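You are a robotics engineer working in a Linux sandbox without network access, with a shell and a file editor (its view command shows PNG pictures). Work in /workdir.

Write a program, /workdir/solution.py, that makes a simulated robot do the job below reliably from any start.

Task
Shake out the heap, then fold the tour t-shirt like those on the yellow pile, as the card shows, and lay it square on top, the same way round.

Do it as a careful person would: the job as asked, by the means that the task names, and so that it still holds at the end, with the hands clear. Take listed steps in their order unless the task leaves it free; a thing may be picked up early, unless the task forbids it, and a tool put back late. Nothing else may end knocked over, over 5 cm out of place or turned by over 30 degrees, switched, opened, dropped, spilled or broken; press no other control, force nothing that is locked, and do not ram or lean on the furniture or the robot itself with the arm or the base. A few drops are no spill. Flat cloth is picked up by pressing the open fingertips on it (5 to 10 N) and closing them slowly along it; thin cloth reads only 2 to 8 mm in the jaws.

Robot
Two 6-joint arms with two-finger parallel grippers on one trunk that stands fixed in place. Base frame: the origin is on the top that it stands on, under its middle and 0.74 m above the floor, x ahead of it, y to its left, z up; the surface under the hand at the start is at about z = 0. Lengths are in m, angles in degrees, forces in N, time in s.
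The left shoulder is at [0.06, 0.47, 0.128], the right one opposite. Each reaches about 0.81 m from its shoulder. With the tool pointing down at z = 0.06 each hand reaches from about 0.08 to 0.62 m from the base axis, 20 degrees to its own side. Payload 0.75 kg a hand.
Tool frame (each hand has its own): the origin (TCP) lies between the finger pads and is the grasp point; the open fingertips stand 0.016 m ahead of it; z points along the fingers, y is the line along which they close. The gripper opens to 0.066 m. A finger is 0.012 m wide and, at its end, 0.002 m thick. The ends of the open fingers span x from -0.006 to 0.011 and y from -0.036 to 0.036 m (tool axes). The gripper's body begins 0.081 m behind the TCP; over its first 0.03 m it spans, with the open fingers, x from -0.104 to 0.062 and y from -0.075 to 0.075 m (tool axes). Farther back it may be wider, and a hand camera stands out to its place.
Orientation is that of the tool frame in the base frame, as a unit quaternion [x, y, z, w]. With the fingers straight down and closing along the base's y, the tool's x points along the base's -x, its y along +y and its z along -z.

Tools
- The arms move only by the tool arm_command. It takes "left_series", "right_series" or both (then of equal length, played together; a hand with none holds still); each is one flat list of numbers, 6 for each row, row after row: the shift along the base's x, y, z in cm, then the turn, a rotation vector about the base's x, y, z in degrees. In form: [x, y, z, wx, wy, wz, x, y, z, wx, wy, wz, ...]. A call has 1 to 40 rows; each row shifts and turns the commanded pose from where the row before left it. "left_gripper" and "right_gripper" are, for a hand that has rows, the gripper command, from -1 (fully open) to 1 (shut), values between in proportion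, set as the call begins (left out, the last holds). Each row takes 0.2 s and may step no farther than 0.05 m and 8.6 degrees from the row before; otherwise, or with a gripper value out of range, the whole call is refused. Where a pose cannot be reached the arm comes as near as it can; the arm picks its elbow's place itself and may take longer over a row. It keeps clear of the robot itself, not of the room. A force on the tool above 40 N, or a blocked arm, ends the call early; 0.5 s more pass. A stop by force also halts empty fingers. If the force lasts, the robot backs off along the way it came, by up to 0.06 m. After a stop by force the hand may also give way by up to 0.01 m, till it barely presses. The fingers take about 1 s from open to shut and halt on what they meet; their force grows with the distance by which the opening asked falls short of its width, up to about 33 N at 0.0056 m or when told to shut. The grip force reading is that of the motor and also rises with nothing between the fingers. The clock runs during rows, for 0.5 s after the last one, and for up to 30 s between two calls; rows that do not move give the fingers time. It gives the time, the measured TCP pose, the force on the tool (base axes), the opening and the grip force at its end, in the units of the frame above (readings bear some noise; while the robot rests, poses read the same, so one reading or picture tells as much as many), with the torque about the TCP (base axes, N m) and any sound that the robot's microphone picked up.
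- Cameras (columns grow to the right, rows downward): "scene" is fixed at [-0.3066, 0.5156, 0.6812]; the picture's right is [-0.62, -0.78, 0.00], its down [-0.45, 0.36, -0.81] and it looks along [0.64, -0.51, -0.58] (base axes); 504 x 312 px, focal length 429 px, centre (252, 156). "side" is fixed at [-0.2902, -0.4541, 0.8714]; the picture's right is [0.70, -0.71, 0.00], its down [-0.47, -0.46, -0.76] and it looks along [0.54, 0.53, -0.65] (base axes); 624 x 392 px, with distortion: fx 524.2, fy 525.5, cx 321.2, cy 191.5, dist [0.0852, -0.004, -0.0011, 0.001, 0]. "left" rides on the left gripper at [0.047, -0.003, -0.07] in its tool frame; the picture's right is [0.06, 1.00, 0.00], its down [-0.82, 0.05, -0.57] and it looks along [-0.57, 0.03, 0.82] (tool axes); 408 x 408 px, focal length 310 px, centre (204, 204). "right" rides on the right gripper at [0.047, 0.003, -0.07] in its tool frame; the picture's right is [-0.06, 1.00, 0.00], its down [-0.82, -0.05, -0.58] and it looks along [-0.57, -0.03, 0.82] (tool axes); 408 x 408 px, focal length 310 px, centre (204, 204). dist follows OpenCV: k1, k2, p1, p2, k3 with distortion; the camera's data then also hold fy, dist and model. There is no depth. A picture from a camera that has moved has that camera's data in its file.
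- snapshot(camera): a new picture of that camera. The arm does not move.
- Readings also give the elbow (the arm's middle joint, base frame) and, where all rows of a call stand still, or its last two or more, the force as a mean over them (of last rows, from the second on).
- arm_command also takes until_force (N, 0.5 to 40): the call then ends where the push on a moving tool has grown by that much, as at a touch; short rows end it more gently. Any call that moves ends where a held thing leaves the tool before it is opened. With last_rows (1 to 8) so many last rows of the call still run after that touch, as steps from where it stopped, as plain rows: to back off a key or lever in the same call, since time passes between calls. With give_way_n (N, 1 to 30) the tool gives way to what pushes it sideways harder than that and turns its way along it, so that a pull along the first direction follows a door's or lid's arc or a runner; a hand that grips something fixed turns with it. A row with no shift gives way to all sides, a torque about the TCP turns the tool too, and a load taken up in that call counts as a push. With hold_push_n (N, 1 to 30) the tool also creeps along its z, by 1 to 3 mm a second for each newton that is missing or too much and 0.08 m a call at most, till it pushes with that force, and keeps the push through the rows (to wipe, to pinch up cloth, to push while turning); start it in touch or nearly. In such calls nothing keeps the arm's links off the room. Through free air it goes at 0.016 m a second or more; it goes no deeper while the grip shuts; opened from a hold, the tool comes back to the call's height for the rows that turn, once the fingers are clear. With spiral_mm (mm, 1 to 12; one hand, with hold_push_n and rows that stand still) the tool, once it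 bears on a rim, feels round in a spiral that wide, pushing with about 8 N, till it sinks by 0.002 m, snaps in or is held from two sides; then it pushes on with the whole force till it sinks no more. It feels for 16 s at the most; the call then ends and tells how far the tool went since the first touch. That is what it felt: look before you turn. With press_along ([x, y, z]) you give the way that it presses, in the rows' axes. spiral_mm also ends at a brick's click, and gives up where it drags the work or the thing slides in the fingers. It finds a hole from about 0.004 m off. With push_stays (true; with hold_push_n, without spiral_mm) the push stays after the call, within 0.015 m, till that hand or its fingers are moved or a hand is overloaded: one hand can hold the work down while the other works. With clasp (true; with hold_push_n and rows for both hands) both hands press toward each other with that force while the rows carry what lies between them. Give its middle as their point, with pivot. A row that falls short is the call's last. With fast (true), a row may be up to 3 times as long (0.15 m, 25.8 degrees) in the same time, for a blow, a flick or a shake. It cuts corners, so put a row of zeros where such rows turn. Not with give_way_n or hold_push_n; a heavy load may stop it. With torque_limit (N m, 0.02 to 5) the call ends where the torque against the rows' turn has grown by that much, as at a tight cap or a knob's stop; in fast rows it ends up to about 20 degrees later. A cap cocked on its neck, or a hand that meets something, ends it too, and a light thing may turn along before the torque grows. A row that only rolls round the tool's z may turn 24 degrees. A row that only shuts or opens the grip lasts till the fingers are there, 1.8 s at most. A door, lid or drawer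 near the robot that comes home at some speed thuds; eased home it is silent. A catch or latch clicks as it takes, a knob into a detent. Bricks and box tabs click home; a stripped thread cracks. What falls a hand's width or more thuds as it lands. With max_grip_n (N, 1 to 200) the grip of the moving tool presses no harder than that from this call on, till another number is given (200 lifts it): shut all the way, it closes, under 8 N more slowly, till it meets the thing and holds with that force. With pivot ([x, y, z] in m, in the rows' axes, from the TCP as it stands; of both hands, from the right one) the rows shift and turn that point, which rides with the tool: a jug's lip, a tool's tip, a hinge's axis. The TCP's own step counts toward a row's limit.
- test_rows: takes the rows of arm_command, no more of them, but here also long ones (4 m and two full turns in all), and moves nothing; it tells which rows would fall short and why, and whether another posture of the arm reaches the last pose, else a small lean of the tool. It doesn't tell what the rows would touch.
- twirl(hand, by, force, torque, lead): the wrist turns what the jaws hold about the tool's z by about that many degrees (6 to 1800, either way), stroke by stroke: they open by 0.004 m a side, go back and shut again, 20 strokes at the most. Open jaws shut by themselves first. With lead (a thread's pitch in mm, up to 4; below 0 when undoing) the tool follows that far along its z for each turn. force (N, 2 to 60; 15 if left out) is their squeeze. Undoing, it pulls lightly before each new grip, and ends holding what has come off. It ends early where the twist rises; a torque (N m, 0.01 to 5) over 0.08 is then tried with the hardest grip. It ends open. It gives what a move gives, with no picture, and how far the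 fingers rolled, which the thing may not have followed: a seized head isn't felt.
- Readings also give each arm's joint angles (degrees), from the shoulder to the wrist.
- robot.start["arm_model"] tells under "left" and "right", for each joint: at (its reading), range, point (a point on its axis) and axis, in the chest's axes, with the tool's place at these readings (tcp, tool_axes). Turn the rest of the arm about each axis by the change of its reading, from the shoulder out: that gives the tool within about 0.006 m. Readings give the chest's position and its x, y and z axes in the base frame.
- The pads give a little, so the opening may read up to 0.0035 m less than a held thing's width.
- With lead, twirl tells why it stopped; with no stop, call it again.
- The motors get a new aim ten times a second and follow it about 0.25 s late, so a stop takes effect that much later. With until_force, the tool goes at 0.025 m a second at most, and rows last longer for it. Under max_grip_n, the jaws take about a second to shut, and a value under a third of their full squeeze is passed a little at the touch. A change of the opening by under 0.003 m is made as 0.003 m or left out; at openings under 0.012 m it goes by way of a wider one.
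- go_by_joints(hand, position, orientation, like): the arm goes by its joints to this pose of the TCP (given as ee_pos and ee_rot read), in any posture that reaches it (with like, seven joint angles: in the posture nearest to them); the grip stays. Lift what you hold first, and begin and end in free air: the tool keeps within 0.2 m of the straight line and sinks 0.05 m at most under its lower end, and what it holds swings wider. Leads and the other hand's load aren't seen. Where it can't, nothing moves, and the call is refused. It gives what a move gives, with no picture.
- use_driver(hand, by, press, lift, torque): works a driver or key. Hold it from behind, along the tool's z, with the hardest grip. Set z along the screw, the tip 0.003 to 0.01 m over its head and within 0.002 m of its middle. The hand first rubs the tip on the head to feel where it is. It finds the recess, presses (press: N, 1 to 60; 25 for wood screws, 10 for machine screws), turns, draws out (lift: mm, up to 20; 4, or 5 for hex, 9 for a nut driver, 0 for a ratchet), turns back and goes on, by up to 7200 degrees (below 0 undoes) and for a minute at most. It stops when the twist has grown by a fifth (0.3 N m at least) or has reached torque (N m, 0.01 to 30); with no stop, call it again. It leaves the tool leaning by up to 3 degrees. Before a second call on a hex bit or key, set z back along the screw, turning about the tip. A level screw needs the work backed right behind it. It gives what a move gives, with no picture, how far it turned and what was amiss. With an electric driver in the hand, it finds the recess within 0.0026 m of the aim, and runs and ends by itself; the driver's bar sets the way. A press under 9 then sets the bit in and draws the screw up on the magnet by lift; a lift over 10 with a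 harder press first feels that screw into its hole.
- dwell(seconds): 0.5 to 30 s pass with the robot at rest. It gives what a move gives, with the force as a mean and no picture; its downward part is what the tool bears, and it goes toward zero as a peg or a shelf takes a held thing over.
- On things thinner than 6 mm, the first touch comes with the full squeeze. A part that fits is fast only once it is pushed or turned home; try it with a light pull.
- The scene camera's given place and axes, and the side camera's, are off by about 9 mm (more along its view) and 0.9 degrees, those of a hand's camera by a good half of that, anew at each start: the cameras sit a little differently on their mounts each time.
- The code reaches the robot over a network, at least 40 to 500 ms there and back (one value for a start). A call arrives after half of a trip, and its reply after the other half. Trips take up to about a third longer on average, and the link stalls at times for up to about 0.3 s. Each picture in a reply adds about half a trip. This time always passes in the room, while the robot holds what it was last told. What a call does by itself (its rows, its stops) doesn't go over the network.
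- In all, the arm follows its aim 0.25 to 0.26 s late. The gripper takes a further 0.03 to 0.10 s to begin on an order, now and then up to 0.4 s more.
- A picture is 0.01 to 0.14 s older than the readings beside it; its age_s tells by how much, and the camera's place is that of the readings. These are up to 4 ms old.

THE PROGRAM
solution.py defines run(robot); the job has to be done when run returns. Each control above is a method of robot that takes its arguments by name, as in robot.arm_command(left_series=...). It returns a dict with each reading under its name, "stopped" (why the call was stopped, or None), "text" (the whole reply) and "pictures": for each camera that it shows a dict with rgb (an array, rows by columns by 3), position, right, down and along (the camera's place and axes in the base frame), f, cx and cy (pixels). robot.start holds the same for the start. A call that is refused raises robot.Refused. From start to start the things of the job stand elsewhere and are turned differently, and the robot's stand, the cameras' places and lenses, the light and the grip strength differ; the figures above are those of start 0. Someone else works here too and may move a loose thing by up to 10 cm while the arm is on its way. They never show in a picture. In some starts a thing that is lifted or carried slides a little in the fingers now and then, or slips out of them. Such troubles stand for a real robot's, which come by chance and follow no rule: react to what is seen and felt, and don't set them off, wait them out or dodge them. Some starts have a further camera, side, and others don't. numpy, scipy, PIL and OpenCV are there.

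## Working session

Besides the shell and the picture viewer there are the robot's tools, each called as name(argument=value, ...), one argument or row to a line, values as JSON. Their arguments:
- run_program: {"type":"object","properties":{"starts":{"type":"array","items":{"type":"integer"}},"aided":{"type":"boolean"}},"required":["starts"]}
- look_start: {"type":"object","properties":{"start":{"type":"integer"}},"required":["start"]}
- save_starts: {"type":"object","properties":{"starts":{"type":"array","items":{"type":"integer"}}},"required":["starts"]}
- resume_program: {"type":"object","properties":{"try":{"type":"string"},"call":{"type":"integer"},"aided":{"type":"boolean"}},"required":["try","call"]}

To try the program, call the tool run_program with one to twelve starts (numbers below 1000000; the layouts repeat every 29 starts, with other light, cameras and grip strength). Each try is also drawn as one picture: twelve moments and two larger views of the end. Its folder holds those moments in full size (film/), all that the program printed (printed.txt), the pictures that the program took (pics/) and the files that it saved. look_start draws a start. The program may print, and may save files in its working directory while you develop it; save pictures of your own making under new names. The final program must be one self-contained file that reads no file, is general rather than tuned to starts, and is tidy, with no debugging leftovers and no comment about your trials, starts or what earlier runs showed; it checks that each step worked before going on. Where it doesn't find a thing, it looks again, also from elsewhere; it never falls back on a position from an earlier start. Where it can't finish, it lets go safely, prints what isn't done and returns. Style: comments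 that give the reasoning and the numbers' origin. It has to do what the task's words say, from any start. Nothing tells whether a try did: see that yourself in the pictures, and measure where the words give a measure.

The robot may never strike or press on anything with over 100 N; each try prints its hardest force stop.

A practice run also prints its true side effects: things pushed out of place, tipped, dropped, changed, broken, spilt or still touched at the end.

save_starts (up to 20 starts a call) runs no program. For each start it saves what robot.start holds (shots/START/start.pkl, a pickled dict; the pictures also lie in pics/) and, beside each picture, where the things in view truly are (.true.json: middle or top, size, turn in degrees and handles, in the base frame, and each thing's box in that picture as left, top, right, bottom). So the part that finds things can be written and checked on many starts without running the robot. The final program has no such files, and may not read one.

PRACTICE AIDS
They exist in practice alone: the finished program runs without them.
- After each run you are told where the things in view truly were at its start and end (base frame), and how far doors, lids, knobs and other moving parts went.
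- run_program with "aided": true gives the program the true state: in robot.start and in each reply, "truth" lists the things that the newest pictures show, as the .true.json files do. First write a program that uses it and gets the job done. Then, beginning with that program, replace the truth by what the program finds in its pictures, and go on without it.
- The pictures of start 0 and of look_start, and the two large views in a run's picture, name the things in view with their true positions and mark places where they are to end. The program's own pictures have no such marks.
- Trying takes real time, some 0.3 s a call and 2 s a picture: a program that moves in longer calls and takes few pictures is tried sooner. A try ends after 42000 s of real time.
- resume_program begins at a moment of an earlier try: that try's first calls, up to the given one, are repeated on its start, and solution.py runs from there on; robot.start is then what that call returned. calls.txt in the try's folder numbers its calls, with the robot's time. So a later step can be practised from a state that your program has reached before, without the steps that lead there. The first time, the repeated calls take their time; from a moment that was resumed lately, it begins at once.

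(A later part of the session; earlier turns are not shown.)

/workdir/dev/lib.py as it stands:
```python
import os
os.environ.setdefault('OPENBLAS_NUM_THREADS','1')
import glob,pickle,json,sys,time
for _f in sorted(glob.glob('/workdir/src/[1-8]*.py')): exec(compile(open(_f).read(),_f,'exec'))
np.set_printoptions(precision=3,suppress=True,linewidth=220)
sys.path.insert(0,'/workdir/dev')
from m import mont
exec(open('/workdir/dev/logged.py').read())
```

```bash
cd /workdir; cat dev/cloth.py dev/fake.py dev/tryA.py dev/many.py
```

```text
"""Stand-in two-layer shirt (PBD, small steps)."""
import numpy as np, cv2
from scipy.spatial import Delaunay
from jit import *
# half pattern: u across, v from hem
PAT=dict(W=.168,L=.472,pit=.285,low=(.218,.272),tip=(.271,.365),sh=(.165,.437),neck=.063,front=.05,back=.015,print_v=.318)
def inpoly(P,pts):
    c=P.astype(np.float32)*1000
    return np.array([cv2.pointPolygonTest(c,(float(x*1000),float(y*1000)),True) for x,y in pts])/1000
def make_mesh(p=PAT,s=.018,layers=2):
    def seg(*k,ends=True):
        o=[]
        for a,b in zip(k,k[1:]):
            a,b=np.array(a),np.array(b); n=max(1,round(np.linalg.norm(b-a)/s)); o+=[a+(b-a)*i/n for i in range(n)]
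        o.append(np.array(k[-1])); return np.array(o if ends else o[1:-1])
    m=lambda a:a[::-1]*[-1,1]
    side=seg((p['W'],0),(p['W'],p['pit']),p['low']); cuff=seg(p['low'],p['tip'],ends=False); top=seg(p['tip'],p['sh'],(p['neck'],p['L'])); hem=seg((-p['W'],0),(p['W'],0),ends=False)
    uv=[];face=[];idx={};T=[];TF=[]
    for f,dep in ((1,p['front']),(-1,p['back'])) if layers==2 else ((1,p['back']),):
        n=round((2*p['neck']+dep)/s); t=np.pi*np.arange(1,n)/n
        neck=np.c_[p['neck']*np.cos(t),p['L']-dep*np.sin(t)] if f>0 else np.c_[np.linspace(1,-1,n+1)[1:-1]*p['neck'],p['L']-dep*np.sin(t)]
        parts=[(side,0),(cuff,f),(top,0),(neck,f),(m(top),0),(m(cuff),f),(m(side),0),(hem,f)]
        B=np.vstack([a for a,_ in parts]); fb=np.concatenate([[k]*len(a) for a,k in parts])
        g=np.array([((i+.5*(j%2))*s,j*s*.866) for j in range(1,40) for i in range(-20,20)]); g=g[inpoly(B,g)>.55*s]
        P=np.vstack([B,g]); ff=np.r_[fb,[f]*len(g)]
        for it in range(8):
            tri=Delaunay(P).simplices; tri=tri[inpoly(B,P[tri].mean(1))>1e-4]
            if it<7:
                S=np.zeros_like(P);C=np.zeros(len(P))
                for k in range(3): np.add.at(S,tri[:,k],P[tri].mean(1)); np.add.at(C,tri[:,k],1)
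                P[len(B):]=(S/C[:,None])[len(B):]
        a,b=P[tri[:,1]]-P[tri[:,0]],P[tri[:,2]]-P[tri[:,0]]; fl=(a[:,0]*b[:,1]-a[:,1]*b[:,0])*f<0; tri[fl]=tri[fl][:,::-1]
        ids=[]
        for q,k in zip(P,ff):
            key=(round(q[0],5),round(q[1],5),k)
            if key not in idx: idx[key]=len(uv); uv.append(q); face.append(k)
            ids.append(idx[key])
        T.append(np.array(ids)[tri]); TF+=[f]*len(tri)
    return np.array(uv),np.array(face),np.vstack(T),np.array(TF)
class Cloth:
    DT=1/1500; SUB=6
    def __init__(s,pat=PAT,c=.016,mu=.5,mut=.5,drag=1.5,h=.003,res=.015,layers=1):
        s.pat=pat; uv,face,T,TF=make_mesh(pat,res,layers); s.layers=layers; s.uv,s.face,s.T,s.TF=uv,face,T,TF; N=s.N=len(uv); s.h=h
        E={}
        for t,f in zip(T,TF):
            for k in range(3): E.setdefault((min(t[k],t[k-1]),max(t[k],t[k-1])),[]).append((t[k-2],f))
        Q=np.zeros((N,N)); cr=lambda a,b:abs(a[0]*b[1]-a[1]*b[0]); cot=lambda a,b:a@b/cr(a,b)
        for (a,b),o in E.items():
            if len(o)==2 and o[0][1]==o[1][1]:
                cc,d=o[0][0],o[1][0]; e0,e1,e2,e3,e4=uv[b]-uv[a],uv[cc]-uv[a],uv[d]-uv[a],uv[cc]-uv[b],uv[d]-uv[b]
                c1,c2,c3,c4=cot(e0,e1),cot(e0,e2),cot(-e0,e3),cot(-e0,e4); K=np.array([c3+c4,c1+c2,-c1-c3,-c2-c4]); ix=[a,b,cc,d]
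                Q[np.ix_(ix,ix)]+=np.outer(K,K)/((cr(e0,e1)+cr(e0,e2))/2)
        s.area=sum(cr(uv[t[1]]-uv[t[0]],uv[t[2]]-uv[t[0]])/2 for t in T); Q/=s.area/N
        qi,qj=np.nonzero(abs(Q)>1e-6); QP=arr(np.searchsorted(qi,np.arange(N+1))); QJ=arr(qj*3); QV=arr(Q[qi,qj])
        ed=np.array(list(E)); col=np.zeros(len(ed),int); used=[set() for _ in range(N)]
        for k,(a,b) in enumerate(ed):
            col[k]=min(set(range(30))-used[a]-used[b]); used[a].add(col[k]); used[b].add(col[k])
        ed=s.ed=ed[np.argsort(col,kind='stable')]; NE=len(ed); EA,EB=arr(ed[:,0]*3),arr(ed[:,1]*3); s.el=np.linalg.norm(uv[ed[:,0]]-uv[ed[:,1]],axis=1); EL=arr(s.el)
        X,P,V,A,NR,N0=[Arr((N,3)) for _ in range(6)]; TS=arr(np.repeat(TF*1.,3)); s.X,s.V=X,V; UV=arr(np.c_[uv,face*1.]); TT=arr(T*3); NT=len(T)
        MC=30000; CI=Arr((MC,4),'i'); CF=Arr((MC,10)); NC=s.NC=Arr(6,'i'); EP=Arr(300000,'i'); EM=Arr((NE,3)); EN=Arr(NE,'i'); H=Arr(1<<15,'i'); NX=Arr(N*3,'i'); ST=Arr(N*3,'i')
        PI=s.PI=Arr((200,4),'i'); PF=s.PF=Arr((200,12)); OB=s.OB=Arr((24,8)); BOX=s.BOX=Arr(8); PR=s.PR=arr(np.array([9.81*c**3,mu,mut,drag,.03,0.]))
        GH=s.GH=Arr((N,3)); OI=Arr(N*6,'i'); OF=Arr((N*6,8)); dt=s.DT; TB=dt*s.SUB; cell=.02
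        cl=lambda x:toint((x+2.)*(1/cell))
        def pairs():
            ce=lambda x:toint((x+2.)*(1/(res+.006))); n=ivar(0)
            with For(0,1<<15) as i: H[i]=-1
            with For(0,NE) as e:
                ia,ib=EA[e],EB[e]; x=(X.v(ia)+X.v(ib))*.5; EM.sv(e*3,x); c0=[ce(x[k]) for k in range(3)]
                with For(c0[0]-1,c0[0]+2) as i:
                  with For(c0[1]-1,c0[1]+2) as j:
                    kxy=(i&31)*1024+(j&31)*32
                    with For(c0[2]-1,c0[2]+2) as z:
                      nx=ivar(H[kxy+(z&31)])
                      with For(0,999) as it:
                        with If(nx<0): it.set(999)
                        skip(nx<0); p=ivar(nx); nx.set(EN[p]); r=EM.v(p*3)-x; skip(r.dot(r)>(res+.003)**2); ic,id_=EA[p],EB[p]
                        skip((ia==ic)|(ia==id_)|(ib==ic)|(ib==id_)|(n>149990)); EP[n*2]=e; EP[n*2,1]=p; n.set(n+1)
                k=(c0[0]&31)*1024+(c0[1]&31)*32+(c0[2]&31); EN[e]=H[k]; H[k]=e
            NC[4]=n
        def broad():
            with For(0,1<<15) as i: H[i]=-1
            with For(0,N*3,3) as i:
                x=X.v(i); k=(cl(x[0])&31)*1024+(cl(x[1])&31)*32+(cl(x[2])&31); NX[i]=H[k]; H[k]=i; NR.sv(i,Vec(0,0,0))
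            n=ivar(0)
            with For(0,NT*3,3) as t:
                ia,ib,ic=TT[t],TT[t,1],TT[t,2]; a,b,c_=X.v(ia),X.v(ib),X.v(ic); e1,e2=b-a,c_-a; nn=e1.cross(e2); i2=1/(nn.dot(nn)+1e-16); nu=nn*sqrt(i2)
                for j in(ia,ib,ic): NR.sv(j,NR.v(j)+nu)
                g1=e2.cross(nn)*i2; g2=nn.cross(e1)*i2; vt=(V.v(ia)+V.v(ib)+V.v(ic))*(1/3); mg=h+.002+fmin(sqrt(vt.dot(vt))*TB,.005)
                lo=[cl(fmin(fmin(a[k],b[k]),c_[k])-mg) for k in range(3)]; hi=[cl(fmax(fmax(a[k],b[k]),c_[k])+mg)+1 for k in range(3)]
                skip((hi[0]-lo[0]>6)|(hi[1]-lo[1]>6)|(hi[2]-lo[2]>6))
                with For(lo[0],hi[0]) as x:
                  with For(lo[1],hi[1]) as y:
                    kxy=(x&31)*1024+(y&31)*32
                    with For(lo[2],hi[2]) as z:
                      nx=ivar(H[kxy+(z&31)])
                      with For(0,999) as it:
                        with If(nx<0): it.set(999)
                        skip(nx<0); p=ivar(nx); nx.set(NX[p]); r=X.v(p)-a; u=r.dot(g1); v=r.dot(g2); w=1-u-v; d=r.dot(nu)
                        skip(fmin(fmin(fmin(u,v),w)+.12,mg-fabs(d))<0); skip((p==ia)|(p==ib)|(p==ic)|(n>=MC))
                        u=fmax(u,0);v=fmax(v,0);w=fmax(w,0); k=1/(u+v+w); u=u*k;v=v*k;w=w*k
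                        q=r-e1*u-e2*v; ql=sqrt(q.dot(q))+1e-9; skip(ql>mg)
                        q=q*(1/ql); o=n*4; CI[o]=p;CI[o,1]=ia;CI[o,2]=ib;CI[o,3]=ic; o=n*10; CF.sv(o,q); CF[o,3]=1.; CF.sv(o,Vec(-w,-u,-v),4); CF[o,7]=1/(1+u*u+v*v+w*w)
                        CF[o,8]=h; n.set(n+1)
            with For(0,NC[4]*2,2) as e:
                e1,e2=EP[e],EP[e,1]; ia,ib,ic,id_=EA[e1],EB[e1],EA[e2],EB[e2]; a,c_=X.v(ia),X.v(ic); d1,d2,r=X.v(ib)-a,X.v(id_)-c_,a-c_
                aa,bb,ee,cc,ff=d1.dot(d1),d1.dot(d2),d2.dot(d2),d1.dot(r),d2.dot(r); den=1/(aa*ee-bb*bb+1e-12); u=(bb*ff-cc*ee)*den; v=(aa*ff-bb*cc)*den
                skip(fmin(fmin(u,1-u),fmin(v,1-v))<-.05); q=r+d1*u-d2*v; ql=sqrt(q.dot(q))+1e-9; skip((ql>h+.003)|(n>=MC))
                o=n*4; CI[o]=ia;CI[o,1]=ib;CI[o,2]=ic;CI[o,3]=id_; o=n*10; CF.sv(o,q*(1/ql)); CF[o,3]=1-u; CF.sv(o,Vec(u,v-1,-v),4); CF[o,7]=1/(2-2*u*(1-u)-2*v*(1-v)); CF[o,8]=h*.8; n.set(n+1)
            NC[0]=n; m=ivar(0)
            with For(0,N*3,3) as i:
                x=X.v(i); v=V.v(i); nr=NR.v(i); nr=nr*(1/sqrt(nr.dot(nr)+1e-6)); N0.sv(i,nr); vn=v.dot(nr); A.sv(i,nr*(vn*(fabs(vn)+.1)*PR[3]*-1.)+Vec(0,0,-9.81)-v*.3)
                def add(nv,dist,mu_):
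                    with If((dist<.012)&(m<N*6)):
                        OI[m]=i; o=m*8; OF.sv(o,nv); OF[o,3]=x.dot(nv)-fmax(dist,-.001); OF[o,4]=mu_; m.set(m+1)
                add(Vec(0,0,1),x[2]-h/2,PR[2])
                with For(0,NC[2]*8,8) as o:
                    r=x-OB.v(o); ax=OB.v(o,3); r=r-ax*clamp(r.dot(ax)*OB[o,7],0,1); d=sqrt(r.dot(r))+1e-9; add(r*(1/d),d-OB[o,6],.3)
                rx_,ry_=x[0]-BOX[0],x[1]-BOX[1]; lu,lv=rx_*BOX[2]+ry_*BOX[3],ry_*BOX[2]-rx_*BOX[3]
                du,dv,dz=lu-clamp(lu,-BOX[4],BOX[4]),lv-clamp(lv,-BOX[5],BOX[5]),fmax(x[2]-BOX[6],1e-5); d=sqrt(du*du+dv*dv+dz*dz)
                add(Vec(du*BOX[2]-dv*BOX[3],du*BOX[3]+dv*BOX[2],dz)*(1/d),d-.012-h/2,PR[1])
            NC[3]=m
        AB=Arr((N,3))
        def bend():
            with For(0,N) as i:
                f=Vec(0,0,0).var()
                with For(QP[i],QP[i,1]) as k: f.set(f+X.v(QJ[k])*QV[k])
                j=i*3; AB.sv(j,A.v(j)-f*PR[0])
        def sub():
            with For(0,N*3) as i:
                x=X[i]; P[i]=x; X[i]=x+(V[i]+AB[i]*dt)*dt
            with For(0,NE) as e:
                a,b=EA[e],EB[e]; xa,xb=X.v(a),X.v(b); d=xb-xa; k=1-EL[e]/sqrt(d.dot(d)+1e-12); d=d*(fmax(k,k*.15)*.5); X.sv(a,xa+d); X.sv(b,xb-d)
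            with For(0,NC[1]) as e:
                o=e*4; ix=[PI[o,k] for k in range(3)]; o=e*12; w=PF.v(o); tg=PF.v(o,3)+PF.v(o,6); PF.sv(o,tg,3)
                d=(tg-X.v(ix[0])*w[0]-X.v(ix[1])*w[1]-X.v(ix[2])*w[2]); d=d*(fmin(1,.003/sqrt(d.dot(d)+1e-12))/w.dot(w))
                for k in range(3): X.sv(ix[k],X.v(ix[k])+d*w[k])
            with For(0,NC[0]) as e:
                o=e*4; ix=[CI[o,k] for k in range(4)]; o=e*10; nv=CF.v(o); w=[CF[o,3+k] for k in range(4)]; xs=[X.v(j) for j in ix]
                r=xs[0]*w[0]+xs[1]*w[1]+xs[2]*w[2]+xs[3]*w[3]; pen=CF[o,8]-r.dot(nv); skip(pen<0)
                dv=r-(P.v(ix[0])*w[0]+P.v(ix[1])*w[1]+P.v(ix[2])*w[2]+P.v(ix[3])*w[3]); dn=dv.dot(nv); dv=dv-nv*dn
                pen=fmin(pen,fmax(-dn,0)+pen*pen*(.15/h)); d=(nv*pen-dv*fmin(1,PR[1]*pen/sqrt(dv.dot(dv)+1e-18)))*CF[o,7]
                for k in range(4): X.sv(ix[k],xs[k]+d*w[k])
            with For(0,NC[3]) as e:
                i=OI[e]; o=e*8; x=X.v(i); nv=OF.v(o); pen=OF[o,3]-x.dot(nv); skip(pen<0)
                dv=x-P.v(i); dn=dv.dot(nv); dv=dv-nv*dn; pen=fmin(pen,fmax(-dn,0)+1e-4); X.sv(i,x+nv*pen-dv*fmin(1,OF[o,4]*pen/sqrt(dv.dot(dv)+1e-18)))
            with For(0,N*3) as i: V[i]=clamp((X[i]-P[i])*(1/dt),-3,3)
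        def damp():
            with For(0,NE) as e:
                a,b=EA[e],EB[e]; va,vb=V.v(a),V.v(b); d=(vb-va)*PR[4]; V.sv(a,va+d); V.sv(b,vb-d)
        kp=kernel(pairs); s.nb=0; kb,k1,k2,k3=kernel(broad),kernel(bend),kernel(sub),kernel(damp)
        def block():
            if s.nb%3==0: kp()
            kb(); s.nb+=1
            for _ in range(s.SUB//2): k1();k2();k2()
            k3()
        s.block=block; BOX.np[:]=[9,9,1,0,.1,.1,.03,0]
        near=lambda q:int(np.argmin(np.linalg.norm(uv-q,axis=1)+abs(face)))
        s.corners=[near((-pat['W'],0)),near((pat['W'],0)),near(pat['tip']),near((-pat['tip'][0],pat['tip'][1]))]; s.neckv=[near((k*pat['neck'],pat['L'])) for k in(-1,1)]
        s.flat()
    @property
    def x(s): return s.X.np
    def flat(s,hem=(.28,-.03),phi=90,up=1):
        a=np.array([np.cos(np.radians(phi)),np.sin(np.radians(phi))]); r=np.array([a[1],-a[0]])*up
        s.x[:,:2]=hem+s.uv[:,:1]*r+s.uv[:,1:]*a; s.x[:,2]=s.h*(1.1+.55*s.face*up); s.V.np[:]=0
    def pins(s,tri,w,now,to,n):
        k=len(tri); s.NC.np[1]=k
        if k: s.PI.np[:k,:3]=s.T[tri]*3; s.PF.np[:k,:3]=w; s.PF.np[:k,3:6]=now; s.PF.np[:k,6:9]=(to-now)/(n*s.SUB)
    def run(s,n):
        for _ in range(n): s.block()
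    def cast(s,a,b):
        """triangles that the segment a-b crosses: index, weights, share of the way"""
        t=s.x[s.T].astype(float); d=b-a; e1,e2=t[:,1]-t[:,0],t[:,2]-t[:,0]; p=np.cross(d,e2); det=(e1*p).sum(1)+1e-18; r=a-t[:,0]
        u=(r*p).sum(1)/det; q=np.cross(r,e1); v=q@d/det; k=(e2*q).sum(1)/det; ok=np.nonzero((u>=0)&(v>=0)&(u+v<=1)&(k>=0)&(k<=1))[0]
        return ok,np.c_[1-u-v,u,v][ok],k[ok]
    def crossings(s):
        from scipy.spatial import cKDTree
        x=s.x.astype(float); L=cKDTree(x[s.ed].mean(1)).sparse_distance_matrix(cKDTree(x[s.T].mean(1)),.02,output_type='ndarray'); e,T=s.ed[L['i']],s.T[L['j']]
        ok=~(e[:,:,None]==T[:,None]).any((1,2)); e,t=x[e[ok]],x[T[ok]]; d=e[:,1]-e[:,0]; e1,e2=t[:,1]-t[:,0],t[:,2]-t[:,0]; p=np.cross(d,e2); det=(e1*p).sum(1)+1e-18; r=e[:,0]-t[:,0]
        u=(r*p).sum(1)/det; q=np.cross(r,e1); v=(q*d).sum(1)/det; k=(e2*q).sum(1)/det
        hit=(u>0)&(v>0)&(u+v<1)&(k>0)&(k<1); s.hit=np.r_[s.ed[L['i']][ok][hit].ravel(),T[ok][hit].ravel()]; return int(hit.sum())
def make_raster(W,H,MV=12000,MT=16000):
    VX=Arr((MV,3)); TR=Arr((MT,3),'i'); NN=Arr(4,'i'); Z=Arr(W*H); ID=Arr(W*H,'i'); BU=Arr(W*H); BV=Arr(W*H); SZ=Arr(2)
    @kernel
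    def k():
        with For(0,NN[0]) as t:
            o=t*3; a,b,c=VX.v(TR[o]),VX.v(TR[o,1]),VX.v(TR[o,2]); skip(fmin(fmin(a[2],b[2]),c[2])<=0)
            e1,e2=b-a,c-a; det=e1[0]*e2[1]-e1[1]*e2[0]; skip(fabs(det)<1e-6); det=1/det
            lo=[toint(clamp(fmin(fmin(a[j],b[j]),c[j])+.999,0,SZ[j])) for j in(0,1)]; hi=[toint(clamp(fmax(fmax(a[j],b[j]),c[j])+1,0,SZ[j])) for j in(0,1)]
            with For(lo[1],hi[1]) as y:
                ry=tofloat(y)-a[1]; row=y*NN[1]
                with For(lo[0],hi[0]) as x:
                    rx=tofloat(x)-a[0]; u=(rx*e2[1]-ry*e2[0])*det; v=(ry*e1[0]-rx*e1[1])*det; skip(fmin(fmin(u,v),1-u-v)<-1e-5)
                    z=a[2]+e1[2]*u+e2[2]*v; p=row+x; skip(z<Z[p]); Z[p]=z; ID[p]=t; BU[p]=u*b[2]/z; BV[p]=v*c[2]/z
    def raster(px,iz,T,w,h):
        VX.np[:len(px),:2]=px; VX.np[:len(px),2]=iz; TR.np[:len(T)]=T*3; NN.np[:2]=len(T),w; SZ.np[:]=w,h; Z.np[:w*h]=0; ID.np[:w*h]=-1; k()
        return [a.np[:w*h].reshape(h,w).copy() for a in(ID,BU,BV,Z)]
    return raster
raster=make_raster(1300,900)
def normals(x,T):
    n=np.cross(x[T[:,1]]-x[T[:,0]],x[T[:,2]]-x[T[:,0]]); return n/(np.linalg.norm(n,axis=1,keepdims=True)+1e-12)
def quick(c,R=np.array([[0,-1,0],[-1,0,0],[0,0,-1.]]),centre=(.3,.15,0),sc=450,size=300):
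    p=(c.x-centre)@R.T; ID,u,v,z=raster(p[:,:2]*sc+size/2,100-p[:,2],c.T,size,size); n=normals(c.x,c.T)@R.T
    sh=.35+.65*abs(n@np.array([.35,.35,.87])); col=np.where((c.TF>0)[:,None],[40,190,250],[90,220,170])*sh[:,None]; col[n[:,2]>0]=col[n[:,2]>0]*[3,.5,.5]
    im=np.where((ID>=0)[...,None],col[ID].clip(0,255),60).astype(np.uint8)
    for k,i in enumerate(c.corners): cv2.circle(im,tuple((p[i,:2]*sc+size/2).astype(int).tolist()),3,(0,0,255) if k<2 else (255,255,255),-1)
    return im
if __name__=='__main__':
    import time; from m import mont
    import sys; c=Cloth(**eval('dict(%s)'%sys.argv[1])); print(c.N,len(c.T),c.area); ims=[]; S=np.array([[0,-1,0],[0,0,-1],[1.,0,0]])
< truncated lines 210-219 >
...,.5),((-.04,0,-.025),.5)]); c.run(200); show()
    mont(ims,'/workdir/view/a.jpg',4,300)
"""Fake robot round the stand-in cloth."""
from lib import *
from cloth import Cloth,raster,normals,PAT
from scipy.spatial.transform import Slerp
class Refused(Exception): pass
def box(c,R,h):
    v=np.array([[i,j,k] for i in(-1,1) for j in(-1,1) for k in(-1,1)])*h@R.T+c
    return v,np.array([[0,1,3],[0,3,2],[4,6,7],[4,7,5],[0,4,5],[0,5,1],[2,3,7],[2,7,6],[0,2,6],[0,6,4],[1,5,7],[1,7,3]])
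def rod(a,b,r):
    z=unit(b-a); x=unit(np.cross(z,[.3,.1,1.01])); return box((a+b)/2,np.c_[x,np.cross(z,x),z],[r,r,length(b-a)/2])
def things(n):
    d={}
    for f in sorted(glob.glob(f'/workdir/shots/{n}/pics/*.true.json')):
        for t in json.load(open(f))['things']:
            k=t['name']
            if k not in d or (k.startswith('folded') and t['centre'][2]>d[k]['centre'][2]): d[k]=t
    r=np.random.default_rng(n)
    if 'folding card' not in d: d['folding card']=dict(name='folding card',centre=[r.uniform(.59,.64),r.uniform(-.13,.06),.133] if n!=22 else [-.4,0,.133],yaw=r.uniform(-100,-80))
    return d
def segdist(a,b,c,d):
    t=np.linspace(0,1,7)[:,None]; p=a+(b-a)*t; r=p-c; e=d-c; return length(r-np.clip(r@e/(e@e+1e-12),0,1)[:,None]*e).min()
class Fake:
    Refused=Refused
    def __init__(s,n,seed=0,aided=True,side=True,film=False,flat=None,miss=0,**kw):
        s.rng=rng=np.random.default_rng(seed*100+n); s.st=st=pickle.load(open(f'/workdir/shots/{n}/start.pkl','rb')); s.th=things(n); s.aided=aided; s.miss=miss
        s.c=c=Cloth(**kw); s.t=0; s.lat=.15; s.warn={}; s.grabs=[]; s.film=[] if film else None; s.tf=0
        p=s.th['folded tour t-shirt']; s.pile=np.array(p['centre'][:2]),p['yaw']; k=s.th['folding card']; s.card=np.array(k['centre'][:2]),k['yaw']
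        c.BOX.np[:7]=[*s.pile[0],*toward(p['yaw'])[:2],.10-.012,.115-.012,.04-.012]
        s.cmd={h:(np.array(st[h+'_ee_pos']),Rotation.from_quat(st[h+'_ee_rot']).as_matrix()) for h in HANDS}
        s.q={h:joints(h,*s.cmd[h]) for h in HANDS}; s.hist={h:[s.q[h]]*8 for h in HANDS}; s.w={h:.066 for h in HANDS}; s.wt=dict(s.w); s.pin={h:None for h in HANDS}; s.f={h:0 for h in HANDS}
        s.now={h:links(h,s.q[h]) for h in HANDS}
        g=cv2.resize(rng.normal(size=(60,700)).astype(np.float32),(1400,1400),interpolation=cv2.INTER_CUBIC); s.woodtex=1+.035*g.T
        s.cast={k:np.exp(rng.normal(size=3)*.03)*rng.uniform(.8,1.15) for k in('left','right','scene','side')}
        s.cams=[k for k in st['pictures'] if side or k!='side']
        if flat is not None: c.flat(*flat); c.run(30)
        else:
            hc=np.array(s.th['tour t-shirt']['centre'][:2]); c.flat((0,0),rng.uniform(0,360),rng.choice([-1,1])); i=rng.integers(len(c.T)); c.x[:,:2]+=hc-c.x[c.T[i],:2].mean(0); bx=c.BOX.np[0]; c.BOX.np[0]=9
            tri,w,_=c.cast(np.r_[hc,1],np.r_[hc,-1]); now=(c.x[c.T[tri]]*w[...,None]).sum(1)
            for d,T in(((0,0,.55),1),((0,0,0),1.),((0,0,-.43),.8)):
                m=int(T*250); c.pins(tri,w,now,now+d,m); c.run(m); now=now+d
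            c.NC.np[1]=0; c.run(150); c.x[:,:2]+=hc-c.x[:,:2].mean(0); c.BOX.np[0]=bx
        s.start=s.reply(); s.start['pictures']={k:s.picture(k) for k in s.cams}
    def truth(s):
        c=s.c; x=c.x.astype(float); m=np.zeros((400,400),np.uint8)
        for t in np.round((x[c.T][...,:2]-x[:,:2].mean(0))*500+200).astype(np.int32): cv2.fillConvexPoly(m,t,1)
        return [dict(name='tour t-shirt',centre=x.mean(0).tolist(),top_z=x[:,2].max(),own_corners=x[c.corners].tolist(),neck=x[c.neckv].mean(0).tolist(),lies_open=m.sum()*4e-6/(c.area/c.layers))]+[s.th[k] for k in('folded tour t-shirt','folding card')]
    def reply(s):
        r={'time_s':round(s.t,1),'stopped':None,'text':'','pictures':{}}
        for h in HANDS:
            _,_,p,R=s.now[h]; r[h+'_ee_pos']=p.tolist(); r[h+'_ee_rot']=Rotation.from_matrix(R).as_quat().tolist(); r[h+'_force']=[0,0,s.f[h]]
            r[h+'_width']=max(s.w[h],0 if s.pin[h] is None else .002); r[h+'_gripper_force']=25. if s.w[h]<.001 else 0.
        if s.aided: r['truth']=s.truth()
        return r
    def note(s,k,v):
        if v>s.warn.get(k,(0,))[0]: s.warn[k]=(round(float(v),3),round(s.t,1))
    def caps(s,h):
        e,w,p,R=s.now[h]; L=lambda *v:p+R@v
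        return [(SHOULDER[h],e,.04),(e,w,.035),(w,L(0,0,-.11),.04),(L(0,-.055,-.1),L(0,.055,-.1),.022),(L(.045,0,-.075),L(-.085,0,-.1),.02),(L(0,0,-.07),L(0,0,-.01),.012)]
    def check(s):
        C={h:s.caps(h) for h in HANDS}; R=rz(s.card[1])
        for h in HANDS:
            for i,(a,b,r) in enumerate(C[h]):
                if i: s.note(h+' post',r+.025-segdist(a,b,np.zeros(3),UP)); s.note(h+' table',r-min(a[2],b[2]))
                if i>2: s.note(h+' own base',r+.07-segdist(a,b,SHOULDER[h]*[1,1,0],SHOULDER[h]))
                p=(np.linspace(a,b,4)-at(s.card[0],0))@R; d=np.c_[abs(p[:,0])-.21,(abs(p[:,1])-.0965*(1-p[:,2]/.265))*.94,p[:,2]-.265]; s.note(h+' card',r-length(np.maximum(d,0)).min())
        for a,b,r in C['left'][1:]:
            for c,d,q in C['right'][1:]: s.note('arms',r+q-segdist(a,b,c,d))
    def grab(s,h):
        _,_,p,R=s.now[h]; w=s.w[h]; c=s.c; got=[]
        for x in(-.003,.007):
            for y in(-1,1): got.append(c.cast(p+R@[x,y*w/2,-.03],p+R@[x,y*w/2,TIP+.003])[:2])
            got.append(c.cast(p+R@[x,-w/2,.006],p+R@[x,w/2,.006])[:2])
        if sum(len(g[0]) for g in got)==0 or p[2]<.03:
            for x in(-.003,.007):
                for y in np.linspace(0,1,8)[::-1]:
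                    g=[c.cast(p+R@[x,k*y*w/2,-.03],p+R@[x,k*y*w/2,TIP+.003])[:2] for k in(-1,1)]
                    if sum(len(a[0]) for a in g):
                        if y<1: got+=g
                        break
        tri=np.concatenate([g[0] for g in got])[:60]; W=np.vstack([g[1] for g in got])[:60]
        if len(tri):
            u=(c.uv[c.T[tri]]*W[...,None]).sum(1); from scipy.cluster.hierarchy import fclusterdata
            g=fclusterdata(np.vstack([u,u[:1]]),.06,'distance')[:-1]; s.grabs.append('%s%s'%(h[0].upper(),''.join('(%d,%d)'%tuple(u[g==k].mean(0)*100) for k in set(g))))
        if len(tri) and s.rng.random()>=s.miss: s.pin[h]=[tri,W,((c.x[c.T[tri]]*W[...,None]).sum(1)-p)@R,w]
    def pinpos(s,h):
        tri,W,l,w0=s.pin[h]; _,_,p,R=s.now[h]; k=s.w[h]/w0; k2=.15+.85*k
        q=np.c_[l[:,0],l[:,1]*k2,TIP-.002+(l[:,2]-TIP+.002)*(.7+.3*k)]@R.T+p; q[:,2]=np.maximum(q[:,2],.002); return q
    def step(s,aim=None):
        c=s.c; old={h:s.pinpos(h) for h in HANDS if s.pin[h]}
        for h in HANDS:
            s.hist[h]=s.hist[h][1:]+[aim[h] if aim and h in aim else s.hist[h][-1]]; s.q[h]=s.q[h]+(s.hist[h][0]-s.q[h])*.18
            e,w,p,R=links(h,s.q[h]); s.w[h]+=np.clip(s.wt[h]-s.w[h],-.00132,.00132); low=(p+fingertips(R,s.w[h]))[:,2].min()
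            s.f[h]=max(-low,0)*1700; s.note(h+' force',s.f[h]-20); s.now[h]=e,w,p+UP*max(-low,0),R
            if s.pin[h] and s.wt[h]>.004 and s.w[h]>.008: s.pin[h]=None
        H=[h for h in HANDS if s.pin[h]]
        if H: c.pins(np.concatenate([s.pin[h][0] for h in H]),np.vstack([s.pin[h][1] for h in H]),np.vstack([old[h] for h in H]),np.vstack([s.pinpos(h) for h in H]),5)
        else: c.NC.np[1]=0
        if len(H)==2:
            a,b=[(c.uv[c.T[s.pin[h][0]]]*s.pin[h][1][...,None]).sum(1) for h in H]; s.note('overstretch',length(s.now['left'][2]-s.now['right'][2])-length(a[:,None]-b).min()-.03)
        ob=[(np.zeros(3),UP,.025),(np.zeros(3),UP*.001,.05),(at(SHOULDER['left'],-.02),at(SHOULDER['left'],.03),.085)]+[k for h in HANDS for k in s.caps(h)[2:5]]
        R=rz(s.card[1]); ob+=[(at(s.card[0],z)-R[:,0]*.18,at(s.card[0],z)+R[:,0]*.18,r) for z,r in((.02,.085),(.12,.05),(.2,.025))]
        for i,(a,b,r) in enumerate(ob): c.OB.np[i]=[*a,*(b-a),r,1/((b-a)@(b-a))]
        c.NC.np[2]=len(ob)
        if H or abs(c.V.np).mean()>.0015 or s.t<.1 or getattr(s,'awake',0)>0: c.run(5); s.awake=25 if H else getattr(s,'awake',0)-1
        s.t+=.02
        if s.film is not None and s.t>s.tf and(H or s.awake>0): s.tf=s.t+s.fdt; s.film.append(s.overview())
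    fdt=1.0
    def overview(s):
        ims=[]
        for pos,look in(((.3,.1,1.25),(.3001,.1,0)),((-.8,.1,.55),(.3,.1,.25))):
            z=unit(np.subtract(look,pos)); x=np.array([0,-1.,0]); im=s.render(np.array(pos),np.c_[x,np.cross(z,x),z],300,120,85,240,170,None); ims.append(im[...,::-1].clip(0,255).astype(np.uint8))
        im=np.vstack(ims); cv2.putText(im,'%.1f'%s.t,(2,12),0,.45,(255,255,255),1); return im
    def idle(s,T):
        for _ in range(round(T/.02)): s.step()
    def arm_command(s,fast=False,**k):
        rows={h:np.reshape(k[h+'_series'],(-1,6)) for h in HANDS if h+'_series' in k}; n={len(r) for r in rows.values()}
        if len(n)!=1 or not 1<=max(n)<=40: raise Refused('rows')
        for h,r in rows.items():
            if length(r[:,:3]).max()>5*(3 if fast else 1) or length(r[:,3:]).max()>8.6*(3 if fast else 1): raise Refused('step')
            if h+'_gripper' in k:
                if abs(k[h+'_gripper'])>1: raise Refused('grip')
                s.wt[h]=(1-k[h+'_gripper'])*.033
                if s.wt[h]<.004 and s.w[h]>.01 and not s.pin[h]: s.grab(h)
        for i in range(max(n)):
            a={h:s.hist[h][-1] for h in rows}; b={}
            for h,r in rows.items():
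                s.cmd[h]=s.cmd[h][0]+r[i,:3]/100,turn(r[i,3:])@s.cmd[h][1]; q=joints(h,*s.cmd[h]); b[h]=np.clip(q,JOINT_LOW,JOINT_HIGH)
                s.note(h+' short',length(links(h,b[h])[2]-s.cmd[h][0])-.003); s.note(h+' limit',abs(b[h]-q).max()); s.note(h+' jump',abs(b[h]-a[h]).max()-45)
            for j in range(10): s.step({h:a[h]+(b[h]-a[h])*(j+1)/10 for h in rows})
            s.check()
        s.idle(.5); r=s.reply(); s.idle(s.lat); return r
    def snapshot(s,camera):
        r={'pictures':{camera:s.picture(camera)}}
        if s.aided: r['truth']=s.truth()
        s.idle(s.lat*1.5); return r
    def picture(s,k):
        d=dict(s.st['pictures'][k]); d.pop('dist',None); d.pop('fy',None)
        if k in HANDS:
            _,_,p,R=s.now[k]; d['position']=p+R@MOUNT[k][0]; d['right'],d['down'],d['along']=(R@MOUNT[k][1]).T
        u,_,vt=np.linalg.svd(np.column_stack([d['right'],d['down'],d['along']])); h,w=d['rgb'].shape[:2]
        im=s.render(np.array(d['position']),u@vt,d['f'],d['cx'],d['cy'],w,h,k)
        d['rgb']=(blur(im*s.cast[k],.7)+s.rng.normal(size=im.shape)*1.5).clip(0,255).astype(np.uint8); return d
    def render(s,pos,R,f,cx,cy,w,h,cam):
        c=s.c; parts=[(c.x.astype(float),c.T)]; Rp=rz(s.pile[1]); Rc=rz(s.card[1]); C=at(s.card[0],0)
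        parts.append(box(at(s.pile[0],.02),Rp,[.099,.115,.02]))
        parts.append((np.array([[i*.21,j*.0965,0 if j else .265] for j in(-1,0,1) for i in(-1,1)])@Rc.T+C,np.array([[0,1,3],[0,3,2],[2,3,5],[2,5,4]])))
        parts+=[rod(np.zeros(3),UP*.7,.018),rod(np.zeros(3),UP*.04,.042)]
        for k in HANDS:
            e,wr,p,A=s.now[k]; parts+=[rod(at(SHOULDER[k],0),at(SHOULDER[k],.1),.075),rod(SHOULDER[k],e,.03),rod(e,wr,.025)]
            if k!=cam: parts+=[rod(wr,p-A[:,2]*.1,.03),box(p-A[:,2]*.1,A,[.025,.07,.018]),box(p+A@[-.02,0,-.095],A,[.08,.02,.018])]
            for y in(-1,1):
                o=max(s.w[k],.002)/2; parts.append((np.array([[-.004,y*o,TIP],[.008,y*o,TIP],[.016,y*o,-.05],[-.02,y*o,-.05],[0,y*(o+.025),-.05]])@A.T+p,np.array([[0,1,2],[0,2,3],[1,2,4],[0,1,4],[0,3,4]])))
        off=np.cumsum([0]+[len(v) for v,_ in parts]); X=np.vstack([v for v,_ in parts]); T=np.vstack([t+o for (_,t),o in zip(parts,off)]); kind=np.concatenate([[i]*len(t) for i,(_,t) in enumerate(parts)])
        p=(X-pos)@R; iz=np.where(p[:,2]>.005,1/np.maximum(p[:,2],.005),-1); ID,u,v,z=raster(p[:,:2]*f*abs(iz)[:,None]+[cx-.5,cy-.5],iz,T,w,h)
        yy,xx=np.mgrid[:h,:w]; d=np.dstack([(xx-cx+.5)/f,(yy-cy+.5)/f,np.ones((h,w))])@R.T; g=pos+d*(-pos[2]/np.minimum(d[...,2],-1e-4))[...,None]
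        on=(g[...,0]>-.08)&(g[...,0]<.72)&(g[...,1]>-.85)&(g[...,1]<.55)
        im=np.where(on[...,None],cv2.remap(s.woodtex,((g[...,0]+.2)*900).astype(np.float32),((g[...,1]+.9)*900).astype(np.float32),1)[...,None]*[168,122,80],[95.,84,78])
        m=ID>=0; t=ID[m]; W=np.c_[1-u[m]-v[m],u[m],v[m]]; fn=normals(X,T); vn=np.zeros_like(X)
        for j in range(3): np.add.at(vn,c.T[:,j],fn[:len(c.T)])
        k=kind[t]; col=np.tile([42.,40,40],(len(t),1)); n=fn[t]; cl=k==0; tc=c.T[t[cl]]; n[cl]=unit(unit((unit(vn)[tc]*W[cl,:,None]).sum(1))+.7*n[cl]); n*=-np.sign((n*d[m]).sum(1))[:,None]
        Y=np.array([198.,136,48]); col[k<2]=Y; col[k==2]=[215,205,200]
        def ink(sel,r,ok):
            i=np.nonzero(sel)[0]; col[i[ok&(r<.04)]]=[70,55,45]; col[i[ok&(r<.012)]]=[215,195,165]
        uv=(c.uv[tc]*W[cl,:,None]).sum(1); out=(fn[t[cl]]*d[m][cl]).sum(1)<0; ink(cl,length(uv-[0,c.pat['print_v']]),(c.TF[t[cl]]>0)&out); col[np.nonzero(cl)[0][~out]]*=1-.2*(c.layers-1)
        P=((X[T[t[k==1]]]*W[k==1,:,None]).sum(1)-at(s.pile[0],0))@Rp; ink(k==1,length(P[:,:2]-[0,-.032]),P[:,2]>.039)
        im[m]=col*(.5+.5*np.maximum(n@unit([.25,.3,.9]),0))[:,None]
        return im
from fake import *
import traceback
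exec(open('/workdir/dev/runA.py').read())
n=int(sys.argv[1]); V={**BASE,**eval('dict(%s)'%(sys.argv[2] if len(sys.argv)>2 else ''))}
Calibration.fit=lambda s,P:(0,0)
t0=time.time(); F=Fake(n,film=True,c=V.get('c',.016),flat=V.get('flat')); F.fdt=V.get('fdt',1.5); R=Logged(F,'/tmp/log%d.pkl'%n)
try: Job(R,V).run()
except Exception: traceback.print_exc()
print(F.c.crossings(),F.t,time.time()-t0,F.warn)
for e in read_log('/tmp/log%d.pkl'%n):
    if e[0]=='note' and e[3][0] in('hems','dims'): print(str(e[4]).replace('\n',''))
    if e[0]=='note' and e[3][0] in('look',): print('%.1f'%e[1],*e[3],'%.2f'%e[4]['truth']['lies_open'] if 'truth' in e[4] else e[4]['w'],end=' | ')
mont(F.film[V.get('f0',0):][:40],'/workdir/view/t%d.jpg'%n,10,226) if len(F.film)>24 else mont(F.film,'/workdir/view/t%d.jpg'%n,6,340)
# usage: many.py tag starts "variant"
from fake import *
import traceback,multiprocessing as mp
from cloth import quick
exec(open('/workdir/dev/runA.py').read())
Calibration.fit=lambda s,P:(0,0)
V={**BASE,**eval('dict(%s)'%(sys.argv[2] if len(sys.argv)>2 else ''))}
def one(n):
    F=Fake(n%29,seed=n//29,c=V.get('c',.016),flat=V.get('flat')); R=Logged(F,'/tmp/log%d.pkl'%n); ims=[]; txt=[]; note=R.note
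    def note2(*a,**k):
        note(*a,**k)
        if a[0]=='look':
            im=quick(F.c,centre=(.3,.1,0),sc=300,size=230); cv2.putText(im,'%d %s %.2f'%(n,a[1],k['truth']['lies_open']),(2,12),0,.45,(255,255,255),1); ims.append(im)
            if a[1]==V.get('until'): raise Trouble('until')
    R.note=note2
    try: Job(R,V).run()
    except Trouble as e: txt.append(str(e))
    except Exception: txt.append(traceback.format_exc()[-400:])
    print(n,'t%.0f x%d'%(F.t,F.c.crossings()),*F.grabs,F.warn,*txt,flush=True); return ims
with mp.Pool(2,maxtasksperchild=1) as p: out=p.map(one,eval(sys.argv[1]),1)
k=min(7,max(map(len,out))); mont([i for o in out for i in (o[-k:]+[o[0]*0]*k)[:k]],'/workdir/view/a.jpg',k*max(1,7//k),230)
```

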